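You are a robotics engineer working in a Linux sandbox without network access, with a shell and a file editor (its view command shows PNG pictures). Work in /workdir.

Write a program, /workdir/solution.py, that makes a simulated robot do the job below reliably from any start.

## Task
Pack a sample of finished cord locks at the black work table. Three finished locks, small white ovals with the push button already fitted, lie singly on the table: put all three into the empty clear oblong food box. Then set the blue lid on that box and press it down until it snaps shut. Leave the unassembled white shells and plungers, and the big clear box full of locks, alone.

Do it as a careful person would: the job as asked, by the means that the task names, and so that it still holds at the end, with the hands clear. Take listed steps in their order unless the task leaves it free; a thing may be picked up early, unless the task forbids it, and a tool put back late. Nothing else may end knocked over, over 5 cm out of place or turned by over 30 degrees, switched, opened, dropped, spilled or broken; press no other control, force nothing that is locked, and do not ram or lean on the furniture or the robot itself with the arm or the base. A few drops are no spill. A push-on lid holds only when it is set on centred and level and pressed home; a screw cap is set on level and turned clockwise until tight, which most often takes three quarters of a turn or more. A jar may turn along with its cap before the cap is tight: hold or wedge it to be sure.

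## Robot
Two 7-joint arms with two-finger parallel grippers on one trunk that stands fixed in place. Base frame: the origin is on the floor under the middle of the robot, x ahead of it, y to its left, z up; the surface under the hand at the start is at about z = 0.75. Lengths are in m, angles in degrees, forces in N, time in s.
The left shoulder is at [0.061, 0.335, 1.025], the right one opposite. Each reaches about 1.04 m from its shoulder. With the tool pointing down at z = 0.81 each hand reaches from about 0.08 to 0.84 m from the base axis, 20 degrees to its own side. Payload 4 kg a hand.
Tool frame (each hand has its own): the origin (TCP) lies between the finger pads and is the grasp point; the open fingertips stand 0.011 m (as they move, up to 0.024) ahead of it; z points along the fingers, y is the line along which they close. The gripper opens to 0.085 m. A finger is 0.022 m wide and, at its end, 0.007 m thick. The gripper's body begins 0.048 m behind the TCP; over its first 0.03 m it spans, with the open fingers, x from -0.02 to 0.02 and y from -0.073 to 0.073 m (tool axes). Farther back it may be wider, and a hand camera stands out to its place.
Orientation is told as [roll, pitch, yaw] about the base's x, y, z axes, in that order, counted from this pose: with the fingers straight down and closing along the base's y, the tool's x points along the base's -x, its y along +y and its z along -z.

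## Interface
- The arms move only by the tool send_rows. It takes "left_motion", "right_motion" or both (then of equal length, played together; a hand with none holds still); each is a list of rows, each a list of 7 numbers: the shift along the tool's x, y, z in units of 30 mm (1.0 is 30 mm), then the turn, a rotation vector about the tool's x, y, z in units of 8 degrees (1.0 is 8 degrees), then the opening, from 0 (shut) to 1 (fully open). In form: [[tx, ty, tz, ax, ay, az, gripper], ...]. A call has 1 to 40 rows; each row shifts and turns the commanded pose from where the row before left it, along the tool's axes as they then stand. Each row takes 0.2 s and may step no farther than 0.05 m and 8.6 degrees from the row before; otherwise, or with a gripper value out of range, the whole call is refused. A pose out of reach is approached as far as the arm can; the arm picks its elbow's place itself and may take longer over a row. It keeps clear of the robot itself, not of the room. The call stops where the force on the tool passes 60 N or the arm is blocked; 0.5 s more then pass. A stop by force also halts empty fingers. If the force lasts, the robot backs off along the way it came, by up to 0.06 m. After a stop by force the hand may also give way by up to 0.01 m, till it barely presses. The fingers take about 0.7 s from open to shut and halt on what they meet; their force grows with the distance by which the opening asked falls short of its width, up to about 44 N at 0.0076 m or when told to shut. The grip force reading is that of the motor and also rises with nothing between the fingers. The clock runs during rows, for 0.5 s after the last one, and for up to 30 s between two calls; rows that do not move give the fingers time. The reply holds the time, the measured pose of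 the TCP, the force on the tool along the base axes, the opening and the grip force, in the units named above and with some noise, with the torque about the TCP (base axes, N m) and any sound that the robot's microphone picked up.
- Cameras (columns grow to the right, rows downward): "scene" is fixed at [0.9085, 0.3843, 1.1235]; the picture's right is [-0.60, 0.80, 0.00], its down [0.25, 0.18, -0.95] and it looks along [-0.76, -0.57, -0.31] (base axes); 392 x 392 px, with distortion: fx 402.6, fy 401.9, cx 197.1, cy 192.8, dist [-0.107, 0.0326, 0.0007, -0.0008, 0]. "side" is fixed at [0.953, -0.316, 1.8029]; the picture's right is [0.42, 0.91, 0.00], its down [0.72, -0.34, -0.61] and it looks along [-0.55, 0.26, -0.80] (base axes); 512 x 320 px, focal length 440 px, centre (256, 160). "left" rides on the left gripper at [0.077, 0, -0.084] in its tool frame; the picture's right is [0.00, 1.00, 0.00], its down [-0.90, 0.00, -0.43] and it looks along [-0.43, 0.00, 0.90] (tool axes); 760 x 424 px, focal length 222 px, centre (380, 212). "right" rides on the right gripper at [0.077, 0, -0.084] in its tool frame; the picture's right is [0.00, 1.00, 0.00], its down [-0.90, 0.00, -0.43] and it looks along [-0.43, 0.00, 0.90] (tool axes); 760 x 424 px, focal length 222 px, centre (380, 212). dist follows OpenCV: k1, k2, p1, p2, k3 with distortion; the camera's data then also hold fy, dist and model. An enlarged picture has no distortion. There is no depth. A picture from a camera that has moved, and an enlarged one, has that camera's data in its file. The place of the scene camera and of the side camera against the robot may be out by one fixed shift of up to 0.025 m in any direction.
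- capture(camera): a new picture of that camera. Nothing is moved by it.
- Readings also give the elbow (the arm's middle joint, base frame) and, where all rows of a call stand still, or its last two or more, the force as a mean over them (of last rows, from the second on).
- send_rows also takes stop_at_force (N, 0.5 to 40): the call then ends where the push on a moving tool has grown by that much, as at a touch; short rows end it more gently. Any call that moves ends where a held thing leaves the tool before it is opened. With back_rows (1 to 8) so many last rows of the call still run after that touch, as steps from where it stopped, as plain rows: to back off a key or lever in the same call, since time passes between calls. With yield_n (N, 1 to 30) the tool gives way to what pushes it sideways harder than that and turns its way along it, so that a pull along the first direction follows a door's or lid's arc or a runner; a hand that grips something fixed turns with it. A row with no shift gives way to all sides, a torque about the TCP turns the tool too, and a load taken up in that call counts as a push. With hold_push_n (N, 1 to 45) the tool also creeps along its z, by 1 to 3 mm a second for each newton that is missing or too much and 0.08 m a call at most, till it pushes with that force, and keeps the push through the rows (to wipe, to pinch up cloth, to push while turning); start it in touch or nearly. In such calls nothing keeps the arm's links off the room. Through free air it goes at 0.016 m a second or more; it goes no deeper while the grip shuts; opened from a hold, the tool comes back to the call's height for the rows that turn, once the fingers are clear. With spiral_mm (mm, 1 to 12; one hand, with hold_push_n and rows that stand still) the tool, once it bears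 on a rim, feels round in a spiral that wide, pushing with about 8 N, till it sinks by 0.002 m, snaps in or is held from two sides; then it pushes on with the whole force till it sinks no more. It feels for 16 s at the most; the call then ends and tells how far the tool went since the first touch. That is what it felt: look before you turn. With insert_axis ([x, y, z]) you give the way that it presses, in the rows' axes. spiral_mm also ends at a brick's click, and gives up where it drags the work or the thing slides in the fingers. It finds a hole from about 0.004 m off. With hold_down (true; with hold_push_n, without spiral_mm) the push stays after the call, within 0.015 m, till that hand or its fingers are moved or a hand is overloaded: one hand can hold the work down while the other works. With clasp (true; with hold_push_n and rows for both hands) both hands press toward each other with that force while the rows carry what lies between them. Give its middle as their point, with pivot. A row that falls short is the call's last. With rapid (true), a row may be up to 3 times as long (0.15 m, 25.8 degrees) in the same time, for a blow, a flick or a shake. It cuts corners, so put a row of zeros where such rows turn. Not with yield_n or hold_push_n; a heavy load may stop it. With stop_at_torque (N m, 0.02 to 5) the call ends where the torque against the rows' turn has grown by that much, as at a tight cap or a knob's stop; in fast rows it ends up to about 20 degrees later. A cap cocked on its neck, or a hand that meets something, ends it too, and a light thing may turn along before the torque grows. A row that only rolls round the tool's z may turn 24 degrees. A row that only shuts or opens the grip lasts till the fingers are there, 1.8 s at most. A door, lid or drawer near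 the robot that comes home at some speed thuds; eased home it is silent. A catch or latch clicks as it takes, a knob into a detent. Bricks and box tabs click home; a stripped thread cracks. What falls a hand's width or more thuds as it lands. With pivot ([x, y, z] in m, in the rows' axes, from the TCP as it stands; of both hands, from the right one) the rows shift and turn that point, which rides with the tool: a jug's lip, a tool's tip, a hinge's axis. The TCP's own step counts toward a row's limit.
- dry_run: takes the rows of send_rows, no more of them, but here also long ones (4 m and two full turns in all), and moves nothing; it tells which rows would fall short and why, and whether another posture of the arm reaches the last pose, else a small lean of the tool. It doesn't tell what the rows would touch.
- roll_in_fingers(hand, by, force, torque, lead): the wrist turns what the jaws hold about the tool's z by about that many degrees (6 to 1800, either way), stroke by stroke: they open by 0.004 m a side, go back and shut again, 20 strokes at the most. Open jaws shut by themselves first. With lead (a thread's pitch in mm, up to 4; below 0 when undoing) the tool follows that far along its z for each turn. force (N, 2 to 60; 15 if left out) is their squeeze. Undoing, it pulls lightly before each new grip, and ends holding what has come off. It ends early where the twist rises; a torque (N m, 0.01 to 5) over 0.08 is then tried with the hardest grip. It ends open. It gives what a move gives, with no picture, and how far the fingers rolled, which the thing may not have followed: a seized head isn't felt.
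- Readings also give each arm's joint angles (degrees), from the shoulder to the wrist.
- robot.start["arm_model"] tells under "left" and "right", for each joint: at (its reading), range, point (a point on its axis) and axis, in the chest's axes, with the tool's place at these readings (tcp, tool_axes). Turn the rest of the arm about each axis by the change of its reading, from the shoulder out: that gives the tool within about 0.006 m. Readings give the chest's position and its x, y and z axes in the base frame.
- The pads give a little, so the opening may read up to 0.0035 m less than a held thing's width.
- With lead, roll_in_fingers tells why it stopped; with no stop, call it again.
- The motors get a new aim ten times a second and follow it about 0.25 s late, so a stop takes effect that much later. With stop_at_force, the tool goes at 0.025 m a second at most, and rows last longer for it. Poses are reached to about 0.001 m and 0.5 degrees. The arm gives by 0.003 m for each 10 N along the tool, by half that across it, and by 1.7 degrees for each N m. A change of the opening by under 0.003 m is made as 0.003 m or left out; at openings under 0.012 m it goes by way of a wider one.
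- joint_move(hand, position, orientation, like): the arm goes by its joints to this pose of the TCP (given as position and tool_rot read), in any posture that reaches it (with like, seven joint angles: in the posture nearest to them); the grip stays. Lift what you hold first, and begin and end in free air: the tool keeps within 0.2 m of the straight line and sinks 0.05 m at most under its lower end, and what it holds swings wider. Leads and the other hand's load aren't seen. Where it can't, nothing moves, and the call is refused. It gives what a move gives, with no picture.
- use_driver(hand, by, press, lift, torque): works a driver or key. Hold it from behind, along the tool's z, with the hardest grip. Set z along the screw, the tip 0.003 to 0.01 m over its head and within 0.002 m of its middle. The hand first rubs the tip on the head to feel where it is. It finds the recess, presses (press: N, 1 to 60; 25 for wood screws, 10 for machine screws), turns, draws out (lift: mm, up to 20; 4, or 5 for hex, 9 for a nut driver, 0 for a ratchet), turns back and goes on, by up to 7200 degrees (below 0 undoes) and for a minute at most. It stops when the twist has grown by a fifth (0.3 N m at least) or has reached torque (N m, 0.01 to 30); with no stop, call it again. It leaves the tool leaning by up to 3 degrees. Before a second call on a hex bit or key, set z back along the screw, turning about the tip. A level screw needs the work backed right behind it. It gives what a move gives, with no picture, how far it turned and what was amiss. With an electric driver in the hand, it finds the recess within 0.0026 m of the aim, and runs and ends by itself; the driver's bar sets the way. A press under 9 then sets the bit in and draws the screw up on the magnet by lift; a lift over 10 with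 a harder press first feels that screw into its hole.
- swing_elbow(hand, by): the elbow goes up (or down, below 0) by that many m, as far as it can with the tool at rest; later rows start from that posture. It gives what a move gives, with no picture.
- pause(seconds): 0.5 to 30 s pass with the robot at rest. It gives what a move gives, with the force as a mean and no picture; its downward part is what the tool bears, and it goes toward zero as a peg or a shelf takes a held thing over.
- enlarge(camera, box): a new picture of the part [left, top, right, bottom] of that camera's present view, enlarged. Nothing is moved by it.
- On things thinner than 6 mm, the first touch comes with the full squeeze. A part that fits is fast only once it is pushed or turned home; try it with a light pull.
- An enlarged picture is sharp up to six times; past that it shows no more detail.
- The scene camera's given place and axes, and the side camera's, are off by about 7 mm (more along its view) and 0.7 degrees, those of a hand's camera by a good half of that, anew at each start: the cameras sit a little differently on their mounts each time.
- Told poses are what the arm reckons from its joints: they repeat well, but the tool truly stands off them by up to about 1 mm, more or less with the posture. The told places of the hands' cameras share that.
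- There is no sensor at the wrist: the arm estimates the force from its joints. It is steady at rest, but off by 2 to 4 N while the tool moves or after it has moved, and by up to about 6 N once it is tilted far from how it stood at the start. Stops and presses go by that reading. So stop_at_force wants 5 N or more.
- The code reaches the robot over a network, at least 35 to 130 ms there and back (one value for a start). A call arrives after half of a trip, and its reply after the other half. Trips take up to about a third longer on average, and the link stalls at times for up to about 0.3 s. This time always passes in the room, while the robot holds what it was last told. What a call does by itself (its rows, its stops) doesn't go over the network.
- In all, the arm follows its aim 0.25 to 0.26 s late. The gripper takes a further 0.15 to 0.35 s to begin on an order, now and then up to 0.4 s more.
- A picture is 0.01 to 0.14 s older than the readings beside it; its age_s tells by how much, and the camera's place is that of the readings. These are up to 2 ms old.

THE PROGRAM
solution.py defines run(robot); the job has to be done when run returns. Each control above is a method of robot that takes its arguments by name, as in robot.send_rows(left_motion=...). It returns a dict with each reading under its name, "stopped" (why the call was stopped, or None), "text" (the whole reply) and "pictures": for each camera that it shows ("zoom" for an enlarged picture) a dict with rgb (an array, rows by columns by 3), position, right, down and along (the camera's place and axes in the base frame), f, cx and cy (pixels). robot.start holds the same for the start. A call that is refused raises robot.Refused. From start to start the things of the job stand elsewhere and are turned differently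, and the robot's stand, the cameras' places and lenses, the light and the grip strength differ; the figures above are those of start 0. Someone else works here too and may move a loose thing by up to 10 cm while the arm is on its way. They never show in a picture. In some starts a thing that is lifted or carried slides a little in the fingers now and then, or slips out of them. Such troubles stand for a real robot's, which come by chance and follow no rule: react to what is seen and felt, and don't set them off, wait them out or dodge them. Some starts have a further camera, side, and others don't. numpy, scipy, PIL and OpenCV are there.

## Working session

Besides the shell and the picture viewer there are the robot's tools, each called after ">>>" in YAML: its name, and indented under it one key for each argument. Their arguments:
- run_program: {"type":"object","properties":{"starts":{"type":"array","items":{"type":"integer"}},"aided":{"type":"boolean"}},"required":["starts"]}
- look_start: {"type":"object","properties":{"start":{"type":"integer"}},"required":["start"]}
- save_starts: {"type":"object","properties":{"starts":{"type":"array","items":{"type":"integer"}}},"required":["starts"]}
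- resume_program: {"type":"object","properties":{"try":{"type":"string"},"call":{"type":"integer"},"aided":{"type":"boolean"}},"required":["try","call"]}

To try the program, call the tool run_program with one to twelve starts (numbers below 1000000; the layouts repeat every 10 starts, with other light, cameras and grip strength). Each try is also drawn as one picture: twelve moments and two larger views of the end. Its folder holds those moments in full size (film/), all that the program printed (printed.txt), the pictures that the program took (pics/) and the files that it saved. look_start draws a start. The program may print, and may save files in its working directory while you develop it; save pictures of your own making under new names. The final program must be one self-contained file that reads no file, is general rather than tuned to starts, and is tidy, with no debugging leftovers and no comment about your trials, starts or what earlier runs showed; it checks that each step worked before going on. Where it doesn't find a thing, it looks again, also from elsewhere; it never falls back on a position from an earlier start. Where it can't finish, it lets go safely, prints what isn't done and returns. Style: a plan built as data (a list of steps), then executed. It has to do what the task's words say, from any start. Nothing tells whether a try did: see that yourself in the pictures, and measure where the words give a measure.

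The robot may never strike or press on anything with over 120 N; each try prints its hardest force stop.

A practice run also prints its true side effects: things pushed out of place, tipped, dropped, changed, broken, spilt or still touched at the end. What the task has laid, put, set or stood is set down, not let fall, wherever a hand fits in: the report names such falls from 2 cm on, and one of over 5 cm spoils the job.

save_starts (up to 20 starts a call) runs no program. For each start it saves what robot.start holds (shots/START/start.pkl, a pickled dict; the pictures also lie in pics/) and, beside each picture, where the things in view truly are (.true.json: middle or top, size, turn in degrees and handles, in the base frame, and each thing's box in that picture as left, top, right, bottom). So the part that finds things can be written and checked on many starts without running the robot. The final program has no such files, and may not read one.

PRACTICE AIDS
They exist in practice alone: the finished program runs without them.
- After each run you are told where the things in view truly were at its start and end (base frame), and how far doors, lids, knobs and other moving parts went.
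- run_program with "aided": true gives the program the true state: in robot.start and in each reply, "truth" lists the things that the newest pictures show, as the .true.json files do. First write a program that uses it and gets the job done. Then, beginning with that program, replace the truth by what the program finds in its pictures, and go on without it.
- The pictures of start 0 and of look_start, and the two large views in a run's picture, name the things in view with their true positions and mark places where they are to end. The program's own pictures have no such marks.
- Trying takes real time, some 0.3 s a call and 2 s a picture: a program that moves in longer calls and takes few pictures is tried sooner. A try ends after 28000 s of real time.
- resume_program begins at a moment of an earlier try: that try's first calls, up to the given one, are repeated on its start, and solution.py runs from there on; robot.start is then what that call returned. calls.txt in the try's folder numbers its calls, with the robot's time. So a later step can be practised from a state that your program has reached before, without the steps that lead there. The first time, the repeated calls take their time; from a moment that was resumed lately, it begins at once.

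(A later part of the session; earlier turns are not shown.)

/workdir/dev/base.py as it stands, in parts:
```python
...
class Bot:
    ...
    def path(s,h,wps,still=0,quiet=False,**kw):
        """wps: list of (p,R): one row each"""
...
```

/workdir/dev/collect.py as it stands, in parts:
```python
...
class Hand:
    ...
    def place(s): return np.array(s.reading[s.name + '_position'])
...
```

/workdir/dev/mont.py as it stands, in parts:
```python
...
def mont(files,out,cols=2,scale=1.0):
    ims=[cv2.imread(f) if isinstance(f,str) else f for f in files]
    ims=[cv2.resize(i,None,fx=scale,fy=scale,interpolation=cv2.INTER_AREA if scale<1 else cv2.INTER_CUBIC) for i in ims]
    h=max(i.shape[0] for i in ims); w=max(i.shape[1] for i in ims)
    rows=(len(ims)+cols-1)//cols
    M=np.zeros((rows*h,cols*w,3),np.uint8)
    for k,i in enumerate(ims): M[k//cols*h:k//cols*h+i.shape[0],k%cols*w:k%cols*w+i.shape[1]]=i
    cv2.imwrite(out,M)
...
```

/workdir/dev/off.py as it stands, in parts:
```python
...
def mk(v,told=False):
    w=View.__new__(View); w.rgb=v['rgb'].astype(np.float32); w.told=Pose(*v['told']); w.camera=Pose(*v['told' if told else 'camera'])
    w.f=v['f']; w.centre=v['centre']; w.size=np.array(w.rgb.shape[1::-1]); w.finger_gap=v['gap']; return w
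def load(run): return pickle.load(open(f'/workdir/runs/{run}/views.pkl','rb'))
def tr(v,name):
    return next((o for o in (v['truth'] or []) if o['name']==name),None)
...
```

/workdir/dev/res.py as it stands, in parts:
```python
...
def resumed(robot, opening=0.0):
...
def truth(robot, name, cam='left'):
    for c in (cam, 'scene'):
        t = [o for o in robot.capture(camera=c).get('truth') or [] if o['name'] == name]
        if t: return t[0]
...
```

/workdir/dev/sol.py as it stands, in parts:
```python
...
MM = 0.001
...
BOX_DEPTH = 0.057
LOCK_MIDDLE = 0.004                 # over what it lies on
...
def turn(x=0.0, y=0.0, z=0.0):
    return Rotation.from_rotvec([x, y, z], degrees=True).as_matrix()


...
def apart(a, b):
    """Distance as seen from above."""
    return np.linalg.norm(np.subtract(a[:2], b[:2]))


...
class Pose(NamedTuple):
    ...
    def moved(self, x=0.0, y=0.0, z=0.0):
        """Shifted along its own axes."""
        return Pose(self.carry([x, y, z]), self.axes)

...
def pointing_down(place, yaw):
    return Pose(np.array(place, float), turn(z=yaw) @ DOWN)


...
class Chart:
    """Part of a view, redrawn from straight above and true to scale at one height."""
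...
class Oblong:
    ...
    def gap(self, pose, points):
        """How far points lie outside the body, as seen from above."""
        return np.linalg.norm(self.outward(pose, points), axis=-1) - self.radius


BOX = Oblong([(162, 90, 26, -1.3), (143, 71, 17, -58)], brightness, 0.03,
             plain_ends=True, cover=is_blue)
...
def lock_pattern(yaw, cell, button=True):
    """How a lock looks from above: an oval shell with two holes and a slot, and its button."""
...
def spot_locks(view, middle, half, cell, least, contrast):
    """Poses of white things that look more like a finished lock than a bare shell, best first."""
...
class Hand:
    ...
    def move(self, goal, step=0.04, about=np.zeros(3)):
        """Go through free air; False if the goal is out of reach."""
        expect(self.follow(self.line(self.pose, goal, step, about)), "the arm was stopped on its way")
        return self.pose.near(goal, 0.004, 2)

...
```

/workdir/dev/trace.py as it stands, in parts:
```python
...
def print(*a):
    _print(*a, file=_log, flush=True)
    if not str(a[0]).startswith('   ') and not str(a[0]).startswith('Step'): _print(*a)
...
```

View /workdir/runs/025_start24/film.png

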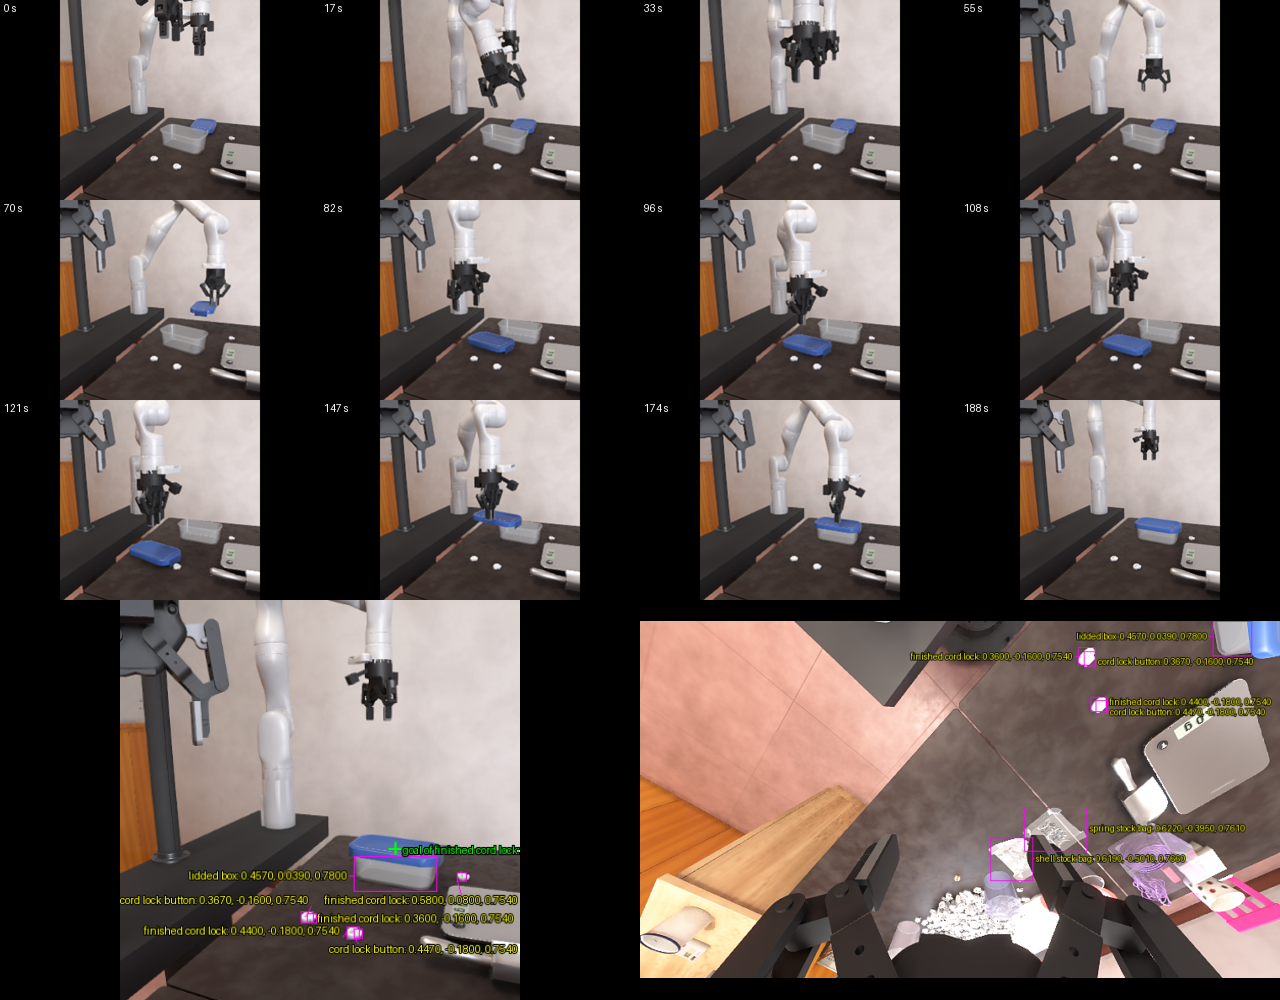

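```bash
cd /workdir; cat dev/res.py; cat build.sh; grep -v "^     fit" runs/025_start20/trace.txt | cut -c1-200 | sed -n 14,140p
```

```text
# ======== dev: resume helpers
def resumed(robot, opening=0.0):
    r = _Robot(robot)
    a = robot.capture(camera='right'); b = robot.capture(camera='left')
    st = dict(robot.pause(seconds=0.5)); st['pictures'] = {**a['pictures'], **b['pictures']}; r.start = st
    job = Job(r)
    for h in job.hands:
        h.opening = h.width if h.width > 0.03 else opening
        if h.side * h.yaw < -45: h.yaw += 360 * h.side
    return r, job
def truth(robot, name, cam='left'):
    for c in (cam, 'scene'):
        t = [o for o in robot.capture(camera=c).get('truth') or [] if o['name'] == name]
        if t: return t[0]
def prime(job, mounts, box):
    for h in job.hands:
        if h.name in mounts: h.mount = ORIGIN.nudged(np.array(mounts[h.name], float)); h.calibrated = True
    job.box = Pose(np.array(box[:3]), turn(z=box[3])); job.hand = job.hands[1]
KNOWN = {8: ({'left': [2.938, -1.4056, 2.5378, -0.1732, 0.101, 0.1652]}, [0.5072, -0.0608, 0.8117, 166.2], [0.5168, -0.0411, 0.8079, -17.5]),
         2: ({'left': [-3.3677, -3.5165, 0.4971, -0.1016, -0.2367, -0.3614]}, [0.4984, -0.0049, 0.8113, 87.9], [0.5727, 0.1023, 0.7646, -67]),
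         9: ({'left': [0.8749, -0.4738, 2.3951, -0.3391, -0.1731, 0.1545]}, [0.3313, 0.0071, 0.8115, 25.1], [0.292, 0.104, 0.75, -146])}
def known(job):
    p = truth(job.hands[1].robot, 'lidded box')['centre']
    k = min(KNOWN, key=lambda k: apart(KNOWN[k][1], p)); m, b, l = KNOWN[k]
    prime(job, m, b); job.lid = Pose(np.array(l[:3]), turn(z=l[3]))
#!/bin/bash
cd /workdir
if [ "$1" = final ]; then cp dev/sol.py solution.py; else cat dev/sol.py dev/trace.py "$@" > solution.py; fi
mkdir -p /tmp/chk && cd /tmp/chk && cp /workdir/solution.py . && python3 -c "import solution" && echo built
    t36.4 r n12 [0.5182, 0.0615, 0.9112] [-0.1, -0.1, -90.0] F [-0.3, -0.4, -0.3] w 0.0851   
    t38.1 r n5 [0.399, 0.0616, 0.9119] [-0.1, 0.0, -89.9] F [-0.8, 0.1, 0.2] w 0.0851   
   lid [0.4592 0.1202 0.7552] yaw -89.9 roll -0.1 pitch -3.5 [('lidded b', [0.381, -0.09, 0.78], -170.0, 0), ('lid', [0.46, 0.121, 0.763], 90.0, 3)]
    t44.0 r n26 [0.5028, 0.1245, 0.8698] [-0.1, 3.6, 90.2] F [0.2, 1.3, -1.3] w 0.0256   
    t48.5 r n20 [0.5019, 0.1238, 0.8055] [-0.1, 3.7, 89.7] F [1.0, -0.3, -0.4] w 0.0256 {'stop_at_force': 6.0}  
   felt 0.7 mm short t 48.5 [0.5019 0.1238 0.8055] [1.0, -0.3, -0.4]
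   see_lid -1 rel [ 0.0007  0.0002 -0.0124] yaw 0.3 roll -0.1 pitch 0.6 world [0.4594 0.1201 0.7551] yaw -90.0 roll -0.0 pitch -3.1 guess [0.4592 0.1202 0.7552] yaw -89.9 roll -0.1 pitch -3.5 [('lid',
    t51.2 r n10 [0.5018, 0.1227, 0.7917] [0.2, 3.2, 90.3] F [-0.5, -0.5, 4.0] w 0.0256 {'stop_at_force': 6.0}  
   felt 2.8 mm short t 51.2 [0.5018 0.1227 0.7917] [-0.5, -0.5, 4.0]
    t52.9 r n3 [0.5021, 0.1231, 0.7923] [0.1, 3.1, 90.3] F [-0.1, 1.7, 3.7] w 0.012   
   grip 0.000 -> 0.012 29.0 [-0.1, 1.7, 3.7]
    t55.6 r n10 [0.502, 0.1186, 0.8726] [0.1, -0.4, 90.0] F [0.1, -1.0, -1.5] w 0.012   
  Setback: the place is out of the arm's reach.
    t56.8 r n3 [0.5018, 0.1235, 0.8736] [0.3, 3.3, 90.4] F [-0.4, 0.3, -0.5] w 0.012   
    t60.3 r n15 [0.5021, 0.1235, 0.7992] [0.1, 3.3, 90.0] F [-0.3, -0.1, 1.1] w 0.024   
  DROPPED lid
    t62.1 r n3 [0.502, 0.1236, 0.8001] [0.1, 3.2, 90.0] F [-0.3, 0.1, 0.8] w 0.0   
While letting go: it slipped out of the fingers.
    t63.7 r n5 [0.5017, 0.1237, 0.8699] [0.1, 3.2, 90.0] F [-2.1, -0.5, 0.0] w 0.0   
    t69.6 r n27 [0.5198, 0.0685, 0.9008] [0.2, 0.2, -90.1] F [-0.8, 1.4, -0.2] w 0.0851   
    t71.5 r n6 [0.3992, 0.0676, 0.9015] [-0.2, -0.1, -90.2] F [-1.8, -1.5, -0.1] w 0.0851   
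   lid [0.4647 0.1165 0.7553] yaw -89.0 roll 0.1 pitch -3.5 [('lidded b', [0.381, -0.09, 0.78], -170.0, 0), ('lid', [0.465, 0.117, 0.763], 91.0, 3)]
    t73.4 r n6 [0.5256, 0.0656, 0.9008] [-0.2, -0.1, -88.6] F [0.3, -1.0, 1.5] w 0.0851   
    t75.2 r n6 [0.4056, 0.0643, 0.9005] [0.2, 0.1, -89.3] F [-0.6, 0.8, 0.1] w 0.0851   
   lid [0.4647 0.1166 0.7553] yaw -89.0 roll -0.4 pitch -3.5 [('lidded b', [0.381, -0.09, 0.78], -170.0, 0), ('lid', [0.465, 0.117, 0.763], 91.0, 3)]
    t81.1 r n26 [0.5081, 0.1227, 0.8706] [0.3, 3.5, 91.1] F [-1.3, -0.8, -0.8] w 0.0259   
    t85.7 r n20 [0.5075, 0.1198, 0.8045] [0.3, 3.5, 91.2] F [-1.7, 0.3, 0.4] w 0.0259 {'stop_at_force': 6.0}  
   felt 0.8 mm short t 85.7 [0.5075 0.1198 0.8045] [-1.7, 0.3, 0.4]
   see_lid -1 rel [-0.0005  0.0003 -0.0116] yaw -0.3 roll -0.1 pitch 0.3 world [0.4648 0.1164 0.7552] yaw -89.1 roll -0.3 pitch -3.2 guess [0.4647 0.1166 0.7553] yaw -89.0 roll -0.4 pitch -3.5 [('lid'
    t88.3 r n10 [0.5081, 0.1195, 0.7915] [0.3, 3.4, 90.6] F [0.7, -0.7, 2.3] w 0.0259 {'stop_at_force': 6.0}  
   felt 2.7 mm short t 88.3 [0.5081 0.1195 0.7915] [0.7, -0.7, 2.3]
    t89.9 r n3 [0.5078, 0.1195, 0.7922] [0.3, 3.3, 90.7] F [-0.8, -0.2, 2.7] w 0.012   
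   grip 0.000 -> 0.012 28.8 [-0.8, -0.2, 2.7]
    t92.6 r n10 [0.5078, 0.1165, 0.8734] [-0.1, 0.0, 91.1] F [-0.3, -0.9, -1.0] w 0.012   
    t93.8 r n3 [0.4789, 0.0837, 0.8739] [-0.1, -0.1, 112.1] F [-1.6, 0.1, 0.6] w 0.024   
  DROPPED lid
    t95.6 r n3 [0.4791, 0.0837, 0.8738] [0.2, 0.0, 112.1] F [-1.2, 0.3, 1.6] w 0.0   
  Setback: it slipped out of the fingers.
    t97.1 r n3 [0.4791, 0.0837, 0.8738] [0.2, 0.0, 112.1] F [-1.1, 0.3, 1.5] w 0.012   
   grip 0.012 -> 0.012 0.1 [-1.1, 0.3, 1.5]
    t103.1 r n27 [0.5146, 0.0418, 0.9814] [0.3, 0.0, -67.9] F [-0.1, -1.5, -0.8] w 0.0851   
    t105.0 r n6 [0.403, -0.0034, 0.9821] [-0.2, -0.1, -68.0] F [-0.5, 0.4, -0.6] w 0.0851   
   lid [0.5005 0.1081 0.7545] yaw -82.7 roll 0.7 pitch -3.6 [('lidded b', [0.381, -0.09, 0.78], -170.0, 0), ('lid', [0.501, 0.109, 0.763], 97.0, 3)]
    t108.3 r n13 [0.3315, -0.42, 1.0487] [0.1, 0.0, -45.0] F [0.3, 0.3, 0.2] w 0.0851   
    t113.5 l n22 [0.3283, -0.0999, 0.9761] [0.1, 0.2, -170.0] F [-0.2, 0.2, 0.0] w 0.0851   
    t117.4 l n15 [0.4026, -0.0324, 0.9323] [-22.1, 0.0, 100.0] F [-0.9, -0.2, -1.7] w 0.0851   
    t119.8 l n8 [0.3408, -0.0442, 0.9325] [22.1, 0.0, 100.1] F [0.8, 1.2, 1.4] w 0.0851   
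    t123.5 l n14 [0.4298, -0.0715, 0.9758] [-0.1, 0.1, 19.9] F [-0.1, -0.2, 0.0] w 0.0851   
   calib left [ 1.3949  0.7724 10.819 ] [ 0.0614  0.1266 -0.017 ] box [ 0.3799 -0.0903  0.8112] yaw 9.7 roll 0.0 pitch 0.0 [('lidded b', [0.381, -0.09, 0.78], -170.0, 0)]
    t127.0 l n13 [0.433, 0.1526, 0.9009] [0.0, -0.2, 97.5] F [-0.6, 0.2, -0.9] w 0.0851   
    t128.8 l n6 [0.5542, 0.1675, 0.9006] [0.0, -0.2, 97.5] F [-0.3, -0.3, 0.4] w 0.0851   
   lid [0.4998 0.1075 0.7558] yaw -82.7 roll -0.6 pitch -3.5 [('lidded b', [0.381, -0.09, 0.78], -170.0, 0), ('lid', [0.501, 0.109, 0.763], 97.0, 3)]
    t130.8 l n4 [0.5416, 0.1174, 0.871] [0.6, 3.7, 97.1] F [0.0, -0.2, -0.5] w 0.0259   
    t135.4 l n20 [0.5426, 0.1165, 0.8053] [0.6, 3.7, 97.1] F [0.0, -0.6, 0.4] w 0.0259 {'stop_at_force': 6.0}  
   felt 0.5 mm short t 135.4 [0.5426 0.1165 0.8053] [0.0, -0.6, 0.4]
   see_lid -1 rel [ 0.0004 -0.0001 -0.0122] yaw 0.2 roll 0.2 pitch 0.3 world [0.5    0.1075 0.7556] yaw -82.7 roll -0.4 pitch -3.4 guess [0.4998 0.1075 0.7558] yaw -82.7 roll -0.6 pitch -3.5 [('lid', 
    t138.0 l n10 [0.5438, 0.1149, 0.7912] [0.3, 3.1, 97.6] F [0.1, 1.2, 4.2] w 0.0259 {'stop_at_force': 6.0}  
   felt 2.4 mm short t 138.0 [0.5438 0.1149 0.7912] [0.1, 1.2, 4.2]
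    t139.6 l n3 [0.5434, 0.1142, 0.7918] [0.3, 3.1, 97.6] F [-1.1, 1.0, 5.2] w 0.012   
   grip 0.000 -> 0.012 28.7 [-1.1, 1.0, 5.2]
    t142.2 l n10 [0.5416, 0.1136, 0.8748] [-0.1, 0.0, 97.1] F [-0.2, -0.4, -0.4] w 0.012   
    t143.6 l n4 [0.5097, 0.0331, 0.8757] [0.0, 0.0, 68.2] F [-1.0, 0.4, -0.8] w 0.024   
  DROPPED lid
    t145.3 l n3 [0.5094, 0.0327, 0.8757] [0.0, 0.1, 68.2] F [-0.7, 0.2, -0.2] w 0.0   
  Setback: it slipped out of the fingers.
    t146.9 l n3 [0.5094, 0.0327, 0.8757] [0.0, 0.1, 68.2] F [-0.7, 0.2, -0.2] w 0.012   
   grip 0.012 -> 0.012 0.0 [-0.7, 0.2, -0.2]
    t148.6 l n6 [0.4338, 0.1197, 0.9829] [0.1, 0.0, 68.1] F [-1.1, -0.4, 1.1] w 0.0848   
    t150.3 l n5 [0.5448, 0.0751, 0.9836] [0.2, 0.0, 68.1] F [-0.7, 0.7, -0.5] w 0.0848   
   lid [0.5169 0.0589 0.7556] yaw -100.3 roll 0.2 pitch -3.5 [('lidded b', [0.381, -0.09, 0.78], -170.0, 0), ('lid', [0.519, 0.06, 0.763], 80.0, 3)]
    t152.2 l n6 [0.4673, 0.1206, 0.9009] [-0.3, 0.3, 79.8] F [0.8, -0.1, -0.6] w 0.0848   
    t153.8 l n5 [0.5845, 0.1003, 0.9007] [0.1, -0.3, 79.8] F [-0.8, 0.6, 0.5] w 0.0848   
   lid [0.5172 0.0586 0.7559] yaw -100.3 roll -0.7 pitch -3.5 [('lidded b', [0.381, -0.09, 0.78], -170.0, 0), ('lid', [0.519, 0.06, 0.763], 80.0, 3)]
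    t155.3 l n4 [0.5613, 0.0551, 0.8713] [0.7, 3.4, 79.6] F [-0.6, 1.4, 1.1] w 0.0256   
    t159.9 l n20 [0.5608, 0.0542, 0.805] [0.7, 3.4, 79.6] F [-0.1, 0.1, -0.3] w 0.0256 {'stop_at_force': 6.0}  
   felt 0.6 mm short t 159.9 [0.5608 0.0542 0.805 ] [-0.1, 0.1, -0.3]
   see_lid -1 rel [ 0.0005 -0.0002 -0.0119] yaw 0.1 roll 0.3 pitch -0.0 world [0.5173 0.0587 0.7557] yaw -100.4 roll -0.4 pitch -3.4 guess [0.5172 0.0586 0.7559] yaw -100.3 roll -0.7 pitch -3.5 [('lid
    t162.5 l n10 [0.5605, 0.0526, 0.7913] [0.3, 3.7, 79.6] F [0.4, 1.1, 4.6] w 0.0256 {'stop_at_force': 6.0}  
   felt 2.1 mm short t 162.5 [0.5605 0.0526 0.7913] [0.4, 1.1, 4.6]
    t164.1 l n3 [0.5606, 0.0519, 0.7921] [0.2, 3.7, 79.6] F [0.2, 0.7, 5.8] w 0.012   
   grip 0.000 -> 0.012 29.0 [0.2, 0.7, 5.8]
    t166.7 l n10 [0.5587, 0.0519, 0.8746] [0.2, 0.1, 80.0] F [-0.5, 0.0, -0.7] w 0.012   
    t167.8 l n12 [0.5244, 0.0028, 0.8751] [0.1, -0.1, 60.7] F [-0.8, 1.5, 0.2] w 0.0  stopped in row 3 (left hand): the held thing left the tool; the comman 
  Setback: it slipped out of the fingers.
    t169.4 l n3 [0.5246, 0.0027, 0.8751] [0.1, -0.1, 60.7] F [-0.9, 0.5, -1.1] w 0.012   
   grip 0.012 -> 0.012 0.0 [-0.9, 0.5, -1.1]
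    t171.1 l n6 [0.4599, 0.0993, 0.9835] [-0.1, 0.0, 60.6] F [-0.7, 0.5, -1.5] w 0.0851   
    t173.0 l n6 [0.5651, 0.0405, 0.9815] [0.2, 0.0, 61.0] F [-0.4, 0.1, -0.8] w 0.0851   
   lid [0.4579 0.0548 0.756 ] yaw -120.3 roll -1.1 pitch -3.7 [('lidded b', [0.381, -0.09, 0.78], -170.0, 0), ('lid', [0.46, 0.056, 0.763], 60.0, 3)]
    t175.1 l n7 [0.4327, 0.1307, 0.9015] [-0.1, 0.0, 59.9] F [-0.3, 0.6, 0.5] w 0.0851   
    t176.7 l n5 [0.5357, 0.0693, 0.9013] [-0.1, 0.0, 59.4] F [-0.9, 0.3, -0.4] w 0.0851   
   lid [0.4581 0.0549 0.7558] yaw -120.3 roll -0.9 pitch -3.6 [('lidded b', [0.381, -0.09, 0.78], -170.0, 0), ('lid', [0.46, 0.056, 0.763], 60.0, 3)]
    t178.7 l n4 [0.4981, 0.0368, 0.8715] [1.1, 3.5, 59.9] F [-0.4, -0.5, 0.3] w 0.0264   
    t183.3 l n20 [0.4975, 0.0353, 0.8046] [0.9, 3.7, 59.5] F [-0.5, -0.1, 0.5] w 0.0264 {'stop_at_force': 6.0}  
   felt 0.5 mm short t 183.3 [0.4975 0.0353 0.8046] [-0.5, -0.1, 0.5]
   see_lid -1 rel [ 0.     -0.0001 -0.0118] yaw 0.2 roll 0.3 pitch 0.2 world [0.4582 0.0547 0.7556] yaw -120.3 roll -0.6 pitch -3.5 guess [0.4581 0.0549 0.7558] yaw -120.3 roll -0.9 pitch -3.6 [('lid'
    t185.9 l n10 [0.4976, 0.0345, 0.7913] [0.6, 3.2, 60.0] F [0.6, 0.1, 4.4] w 0.0264 {'stop_at_force': 6.0}  
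   felt 2.5 mm short t 185.9 [0.4976 0.0345 0.7913] [0.6, 0.1, 4.4]
    t187.5 l n3 [0.4976, 0.034, 0.7919] [0.5, 3.2, 59.9] F [0.7, 0.4, 6.0] w 0.012   
   grip 0.000 -> 0.012 28.6 [0.7, 0.4, 6.0]
    t190.1 l n10 [0.4998, 0.055, 0.8744] [0.0, 0.1, 59.6] F [-1.4, 0.5, -0.4] w 0.012   
    t192.4 l n9 [0.4195, -0.1116, 0.8773] [-0.1, 0.2, 9.8] F [-0.2, 0.7, -1.1] w 0.012   
   box [ 0.3799 -0.0904  0.8112] yaw 9.7 roll 0.0 pitch 0.0 [('lidded b', [0.381, -0.09, 0.78], -170.0, 0)]
   see_lid -1 rel [0.0003 0.     0.0004] yaw 0.6 roll -0.4 pitch -0.9 world [ 0.4118 -0.0696  0.8396] yaw -169.6 roll -0.3 pitch -1.1 guess [ 0.4121 -0.0695  0.8392] yaw -170.2 roll 0.1 pitch -0.2 [('
    t193.6 l n4 [0.3767, -0.1207, 0.8855] [-8.3, -4.5, 9.6] F [-0.6, 1.5, 0.5] w 0.0  stopped in row 4 (left hand): the held thing left the tool; the comman 
  Setback: it slipped out of the fingers.
    t195.2 l n3 [0.3767, -0.1207, 0.8856] [-8.3, -4.5, 9.6] F [-0.9, 0.7, -0.5] w 0.012   
   grip 0.012 -> 0.012 0.1 [-0.9, 0.7, -0.5]
    t201.2 l n27 [0.3321, -0.1515, 0.9879] [0.0, 0.2, -170.9] F [-0.7, 0.9, -0.9] w 0.0851   
    t202.8 l n5 [0.3111, -0.0331, 0.9865] [0.0, -0.2, -170.5] F [-1.4, 0.0, -0.4] w 0.0851   
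   lid [ 0.3695 -0.0311  0.785 ] yaw -169.9 roll 45.4 pitch -0.2 [('lidded b', [0.381, -0.09, 0.78], -170.0, 0), ('lid', [0.37, -0.025, 0.791], 10.0, 46)]
    t208.8 l n26 [0.4115, 0.0373, 0.932] [-0.1, 0.0, 10.4] F [-0.8, 0.2, 0.5] w 0.0851   
    t210.5 l n5 [0.4313, -0.081, 0.9294] [0.1, 0.2, 9.9] F [0.6, 0.4, -0.7] w 0.0851   
   lid [ 0.3694 -0.0311  0.7848] yaw -170.0 roll 45.3 pitch -0.1 [('lidded b', [0.381, -0.09, 0.78], -170.0, 0), ('lid', [0.37, -0.025, 0.791], 10.0, 46)]
    t213.1 l n9 [0.3651, -0.0061, 0.8712] [-45.2, -0.4, 10.1] F [-0.9, -1.8, -0.7] w 0.0264   
    t216.0 l n12 [0.369, -0.0251, 0.85] [-45.4, 0.1, 10.1] F [-0.4, -0.8, 0.7] w 0.0264 {'stop_at_force': 6.0}  
   felt 0.8 mm short t 216.0 [ 0.369  -0.0251  0.85  ] [-0.4, -0.8, 0.7]
   see_lid -1 rel [ 0.0003  0.0004 -0.012 ] yaw 0.1 roll -0.1 pitch -0.1 world [ 0.3696 -0.0309  0.7847] yaw -169.8 roll 45.3 pitch -0.2 guess [ 0.3694 -0.0311  0.7848] yaw -170.0 roll 45.3 pitch -0.1
    t218.7 l n10 [0.3708, -0.0356, 0.8409] [-45.2, 0.6, 10.1] F [-0.2, 0.3, 2.8] w 0.0259 {'stop_at_force': 6.0}  
   felt 0.6 mm short t 218.7 [ 0.3708 -0.0356  0.8409] [-0.2, 0.3, 2.8]
    t220.2 l n3 [0.3706, -0.0357, 0.8415] [-45.2, 0.5, 10.1] F [-1.2, -0.2, 3.4] w 0.012   
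   grip 0.000 -> 0.012 28.8 [-1.2, -0.2, 3.4]
    t222.6 l n9 [0.3738, -0.0516, 0.8758] [0.0, -0.1, 9.9] F [-0.3, 0.2, 0.3] w 0.012   
    t224.2 l n5 [0.4185, -0.1119, 0.8777] [0.0, 0.0, 9.8] F [-0.3, 0.4, -0.1] w 0.012   
   box [ 0.3802 -0.0921  0.8112] yaw 9.6 roll 0.0 pitch 0.0 [('lidded b', [0.381, -0.091, 0.78], -170.0, 0)]
   see_lid -1 rel [-0.0001  0.0001  0.0001] yaw 0.5 roll -0.0 pitch -0.4 world [ 0.4113 -0.0698  0.8398] yaw -169.7 roll -0.0 pitch -0.4 guess [ 0.4112 -0.0697  0.8397] yaw -170.2 roll 0.0 pitch 0.0 [
    t225.8 l n4 [0.3764, -0.1232, 0.8863] [-7.8, -3.7, 9.7] F [0.5, -0.3, -1.0] w 0.012   
```

```bash
cd /workdir; cat > dev/x1.py <<'EOF'

def run(robot):
    r, job = resumed(robot)
    h = job.hands[1]
    print('before', truth(robot, 'lidded box'))
    h.move(pointing_down([0.3957, -0.0065, 0.8775], 165.3), step=0.03)
    print('after', truth(robot, 'lidded box'))
    robot.pause(seconds=2)
    print('later', truth(robot, 'lidded box'), h.width)
EOF
./build.sh dev/res.py dev/x1.py
```

```text
built
```

>>> resume_program:
  try: "runs/025_start24"
  call: 34
  aided: true

```text
start 24: the program crashed; ended at 74 s after 5 calls; force stops 0; side effects: none; picture: runs/026_start24/film.png
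truly, at the start (base frame, m): finished cord lock middle [0.58, 0.08, 0.754], turned 90.0 degrees; lidded box middle [0.423, -0.042, 0.78], turned 165.0 degrees; finished cord lock middle [0.44, -0.18, 0.754], turned 90.0 degrees; finished cord lock middle [0.36, -0.16, 0.754], turned 90.0 degrees; lid middle [0.46, 0.171, 0.763], turned 90.0 degrees; cord lock button middle [0.587, 0.08, 0.754], slid to -0.0 (shut 0.0, open 0.004); cord lock button middle [0.447, -0.18, 0.754], slid to -0.0 (shut 0.0, open 0.004); cord lock button middle [0.367, -0.16, 0.754], slid to -0.0 (shut 0.0, open 0.004); bench scale tare button middle [0.584, -0.135, 0.769], slid to -0.0 (shut 0.0, open 0.002); parts scoop middle [0.648, -0.212, 0.771], turned -180.0 degrees; bench scale middle [0.67, -0.08, 0.759], turned -90.0 degrees; work lamp middle [0.83, 0.061, 0.978], turned 0.0 degrees
truly, at the end (base frame, m): finished cord lock middle [0.58, 0.08, 0.754], turned 90.0 degrees; lidded box middle [0.423, -0.042, 0.78], turned 165.0 degrees; finished cord lock middle [0.44, -0.18, 0.754], turned 90.0 degrees; finished cord lock middle [0.36, -0.16, 0.754], turned 90.0 degrees; lid middle [0.386, -0.032, 0.819], turned 159.0 degrees; cord lock button middle [0.367, -0.16, 0.754], slid to -0.0 (shut 0.0, open 0.004); cord lock button middle [0.447, -0.18, 0.754], slid to -0.0 (shut 0.0, open 0.004); cord lock button middle [0.587, 0.08, 0.754], slid to -0.0 (shut 0.0, open 0.004); bench scale tare button middle [0.584, -0.135, 0.769], slid to -0.0 (shut 0.0, open 0.002); bench scale middle [0.67, -0.08, 0.759], turned -90.0 degrees; parts scoop middle [0.648, -0.212, 0.771], turned -180.0 degrees; spring stock bag middle [0.622, -0.395, 0.761]; shell stock bag middle [0.619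, -0.501, 0.766]; work lamp middle [0.83, 0.061, 0.978], turned 0.0 degrees
truly, parts that move: cord lock button slides from 0 (shut) to 4 (open) mm: -0 at the start, -0 to -0 on the way, -0 at the end; bench scale tare button slides from 0 (shut) to 2 (open) mm: -0 at the start, -0 to -0 on the way, -0 at the end; work lamp switch slides from 0 (shut) to 2 (open) mm: -0 at the start, -0 to -0 on the way, -0 at the end
before {'name': 'lidded box', 'centre': [0.423, -0.042, 0.78], 'size': [0.162, 0.09, 0.061], 'yaw': 165.0, 'tilt': 0, 'foot_top_z': [0.75, 0.811]}
Traceback (most recent call last):
  File "solution.py", line 1091, in run
    h.move(pointing_down([0.3957, -0.0065, 0.8775], 165.3), step=0.03)
    ~~~~~~^^^^^^^^^^^^^^^^^^^^^^^^^^^^^^^^^^^^^^^^^^^^^^^^^^^^^^^^^^^^
  File "solution.py", line 516, in move
    expect(self.follow(self.line(self.pose, goal, step, about)), "the arm was stopped on its way")
    ~~~~~~^^^^^^^^^^^^^^^^^^^^^^^^^^^^^^^^^^^^^^^^^^^^^^^^^^^^^^^^^^^^^^^^^^^^^^^^^^^^^^^^^^^^^^^^
  File "solution.py", line 64, in expect
    raise Setback(otherwise)
<run_path>.Setback: the arm was stopped on its way
```

```bash
cd /workdir; cat dev/off.py dev/mont.py; grep -H "packed" runs/025_*/trace.txt | cut -c1-90; for d in runs/023_*; do echo $d; grep "packed" $d/trace.txt | sed 's/\[(.*//' ; done
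```

```text
import pickle,sys,numpy as np,cv2,importlib.util
spec=importlib.util.spec_from_file_location('sol','/workdir/dev/sol.py'); sol=importlib.util.module_from_spec(spec); spec.loader.exec_module(sol)
globals().update({k:v for k,v in vars(sol).items() if not k.startswith('__')})
np.set_printoptions(precision=4,suppress=True,linewidth=200)
def mk(v,told=False):
    w=View.__new__(View); w.rgb=v['rgb'].astype(np.float32); w.told=Pose(*v['told']); w.camera=Pose(*v['told' if told else 'camera'])
    w.f=v['f']; w.centre=v['centre']; w.size=np.array(w.rgb.shape[1::-1]); w.finger_gap=v['gap']; return w
def load(run): return pickle.load(open(f'/workdir/runs/{run}/views.pkl','rb'))
def tr(v,name):
    return next((o for o in (v['truth'] or []) if o['name']==name),None)
def fmt(p):
    if p is None: return 'None'
    v = turn_vector(turn(z=-p.yaw) @ p.axes)
    return '%s yaw %.1f roll %.1f pitch %.1f' % (p.place, p.yaw, v[0], v[1])
import sys, cv2, numpy as np
def mont(files,out,cols=2,scale=1.0):
    ims=[cv2.imread(f) if isinstance(f,str) else f for f in files]
    ims=[cv2.resize(i,None,fx=scale,fy=scale,interpolation=cv2.INTER_AREA if scale<1 else cv2.INTER_CUBIC) for i in ims]
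    h=max(i.shape[0] for i in ims); w=max(i.shape[1] for i in ims)
    rows=(len(ims)+cols-1)//cols
    M=np.zeros((rows*h,cols*w,3),np.uint8)
    for k,i in enumerate(ims): M[k//cols*h:k//cols*h+i.shape[0],k%cols*w:k%cols*w+i.shape[1]]=i
    cv2.imwrite(out,M)
if __name__=='__main__':
    mont(sys.argv[4:],sys.argv[1],int(sys.argv[2]),float(sys.argv[3]))
runs/025_start20/trace.txt:   packed [] [('finished', [0.58, 0.03, 0.754], 90.0, 90), ('fi
runs/025_start21/trace.txt:   packed [] [('finished', [0.58, 0.08, 0.754], 90.0, 90), ('fi
runs/025_start22/trace.txt:   packed [] [('finished', [0.63, 0.13, 0.754], 90.0, 90), ('fi
runs/025_start23/trace.txt:   packed [] [('finished', [0.63, 0.08, 0.754], 90.0, 90), ('fi
runs/025_start24/trace.txt:   packed [[0.039, 0.016, -0.053]] [('finished', [0.58, 0.08, 0
runs/025_start25/trace.txt:   packed [[0.044, 0.018, -0.053]] [('finished', [0.63, 0.08, 0
runs/025_start26/trace.txt:   packed [] [('finished', [0.63, 0.08, 0.754], 90.0, 90), ('fi
runs/025_start27/trace.txt:   packed [] [('finished', [0.58, 0.08, 0.754], 90.0, 90), ('fi
runs/025_start28/trace.txt:   packed [] [('finished', [0.63, 0.08, 0.754], 90.0, 90), ('fi
runs/025_start29/trace.txt:   packed [] [('finished', [0.58, 0.13, 0.754], 90.0, 90), ('fi
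runs/023_start0
   packed [] 
   packed [[-0.02, -0.014, -0.053]] 
   packed [[-0.019, -0.014, -0.053], [0.018, 0.016, -0.053]] 
   packed [[-0.022, -0.013, -0.053], [0.021, -0.018, -0.053], [0.018, 0.016, -0.053]] 
runs/023_start2
   packed [] 
   packed [[-0.02, -0.015, -0.053]] 
   packed [[-0.021, -0.016, -0.053], [0.018, 0.015, -0.053]] 
   packed [[-0.021, -0.015, -0.053], [-0.02, 0.014, -0.053], [0.018, 0.016, -0.053]] 
runs/023_start3
   packed [] 
   packed [[-0.019, -0.014, -0.053]] 
   packed [[-0.019, -0.014, -0.053], [0.019, 0.012, -0.053]] 
   packed [[-0.019, -0.014, -0.053], [0.022, 0.012, -0.053], [-0.018, 0.014, -0.053]] 
runs/023_start5
   packed [] 
   packed [[-0.019, -0.015, -0.053]] 
   packed [[0.019, 0.013, -0.053], [-0.019, -0.015, -0.053]] 
   packed [[0.019, 0.013, -0.053], [-0.019, 0.015, -0.053], [-0.019, -0.016, -0.053]] 
runs/023_start8
   packed [] 
   packed [[-0.019, -0.015, -0.053]] 
   packed [[0.019, 0.014, -0.053], [-0.019, -0.015, -0.053]] 
   packed [[0.026, 0.013, -0.053], [-0.018, 0.016, -0.053], [-0.019, -0.016, -0.053]] 
runs/023_start9
   packed [] 
   packed [[-0.02, -0.014, -0.053]] 
   packed [[0.02, 0.015, -0.053], [-0.02, -0.014, -0.053]] 
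   packed [[-0.022, -0.014, -0.053], [0.018, -0.016, -0.053], [0.02, 0.016, -0.053]] 
```

View /workdir/runs/025_start24/pics/016_zoom.png

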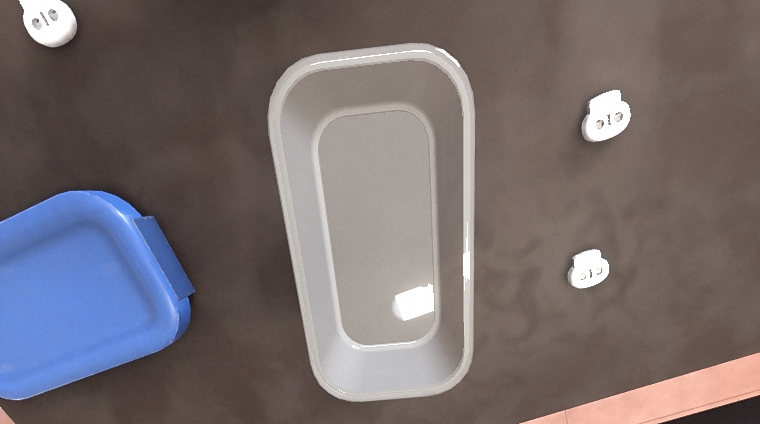

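```bash
cd /workdir; ls runs | sed 's/_start.*//' | uniq -c | tr '\n' ' '; cat > dev/a_glare.py <<'EOF'
import sys,glob,os; sys.path.insert(0,'dev')
from off import *
from mont import mont
rows=[];ims=[]
for d in sorted(glob.glob('runs/*/views.pkl')):
    run=d.split('/')[1]
    try: vs=load(run)
    except Exception as e: continue
    for i,v in enumerate(vs):
        b=tr(v,'lidded box')
        if not b or v['gap']<0.02 or v['f']<250: continue
        cam=Pose(*v['camera']); tool=Pose(*v['tool'])
        if abs(cam.place[2]-0.811-0.2)>0.01 or apart(cam.place,b['centre'])>0.04 or tool.tilt>3: continue
        l=tr(v,'lid')
        if l and l['centre'][2]>0.79: continue
        w=mk(v); box=Pose(np.array([*b['centre'][:2],0.811]),turn(z=b['yaw']))
        floor=box.moved(z=LOCK_MIDDLE-BOX_DEPTH).place
        true=[o['centre'] for o in v['truth'] if o['name']=='finished cord lock' and BOX.gap(box,np.array(o['centre']))<-0.005]
        locks=[k for k in spot_locks(w,floor,0.07,0.6*MM,0.6,1.0) if BOX.gap(box,k.place)<-0.012]
        for k in locks:
            ok=any(apart(k.place,t)<0.006 for t in true)
            ch=Chart(w,k.place,0.0201,0.6*MM); p=lock_pattern(k.yaw,0.6*MM)
            n=min(len(p),len(ch.rgb)); white=ch.rgb.min(-1)[:n,:n]; p=p[:n,:n]
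            sc=np.corrcoef(white.ravel(),p.ravel())[0,1]
            inner=cv2.erode((p>0.55).astype(np.uint8),np.ones((5,5)))>0
            hs=np.corrcoef(white[inner],p[inner])[0,1] if white[inner].std()>0 else 0
            dark=np.median(white[p>0.9])-np.percentile(white[inner&(p<0.8)],30)
            rows.append((ok,sc,hs,dark,run,i)); ims.append((ok,hs,ch.rgb[:n,:n,::-1].astype(np.uint8)))
        miss=[t for t in true if not any(apart(k.place,t)<0.006 for k in locks)]
        if miss: print('missed',run,i,miss)
pickle.dump((rows,ims),open('dbg/glare.pkl','wb'))
for ok in (True,False):
    r=np.array([x[1:4] for x in rows if x[0]==ok]); print(ok,len(r)); print(np.percentile(r,[0,2,10,50,90,100],axis=0))
for x in rows:
    if not x[0]: print(x)
sel=[i for o,h,i in sorted([x for x in ims if x[0]],key=lambda x:x[1])[:30]]+[i for o,h,i in ims if not o][:30]
mont(sel,'dbg/glare.png',10,1.8)
EOF
python3 dev/a_glare.py
```

```text
      1 002       1 003       1 004       1 005       1 006       1 007       1 008       1 009       1 010       1 011       1 012       4 013       1 014       9 015       1 016       1 017       1 018       1 019       1 020       1 021       1 022       6 023       1 024      10 025       1 026 True 87
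[[  0.755    0.462   10.1579]
 [  0.7803   0.5182  18.8965]
 [  0.8519   0.6068  27.5041]
 [  0.9196   0.7593  69.2694]
 [  0.9536   0.8808  93.3166]
 [  0.965    0.9221 104.3069]]
False 6
[[ 0.6354 -0.1304 -0.2219]
 [ 0.638  -0.1301 -0.1948]
 [ 0.6487 -0.1289 -0.0866]
 [ 0.6741 -0.1074  0.0974]
 [ 0.8097 -0.0603  0.305 ]
 [ 0.8156 -0.0215  0.3738]]
(False, np.float64(0.6619317089138842), np.float64(-0.021450777991343043), np.float32(0.1398468), '015_start5', 9)
(False, np.float64(0.6772704004998383), np.float64(-0.12744385196858934), np.float32(0.04875183), '015_start9', 19)
(False, np.float64(0.6709667894856617), np.float64(-0.13042495987167338), np.float32(0.055023193), '023_start9', 19)
(False, np.float64(0.8155598706452466), np.float64(-0.10320220371216922), np.float32(0.37379456), '025_start24', 5)
(False, np.float64(0.803788997406724), np.float64(-0.09910658805114249), np.float32(-0.22190857), '025_start25', 5)
(False, np.float64(0.6353857073453663), np.float64(-0.11159240639392197), np.float32(0.23628235), '025_start25', 21)
```

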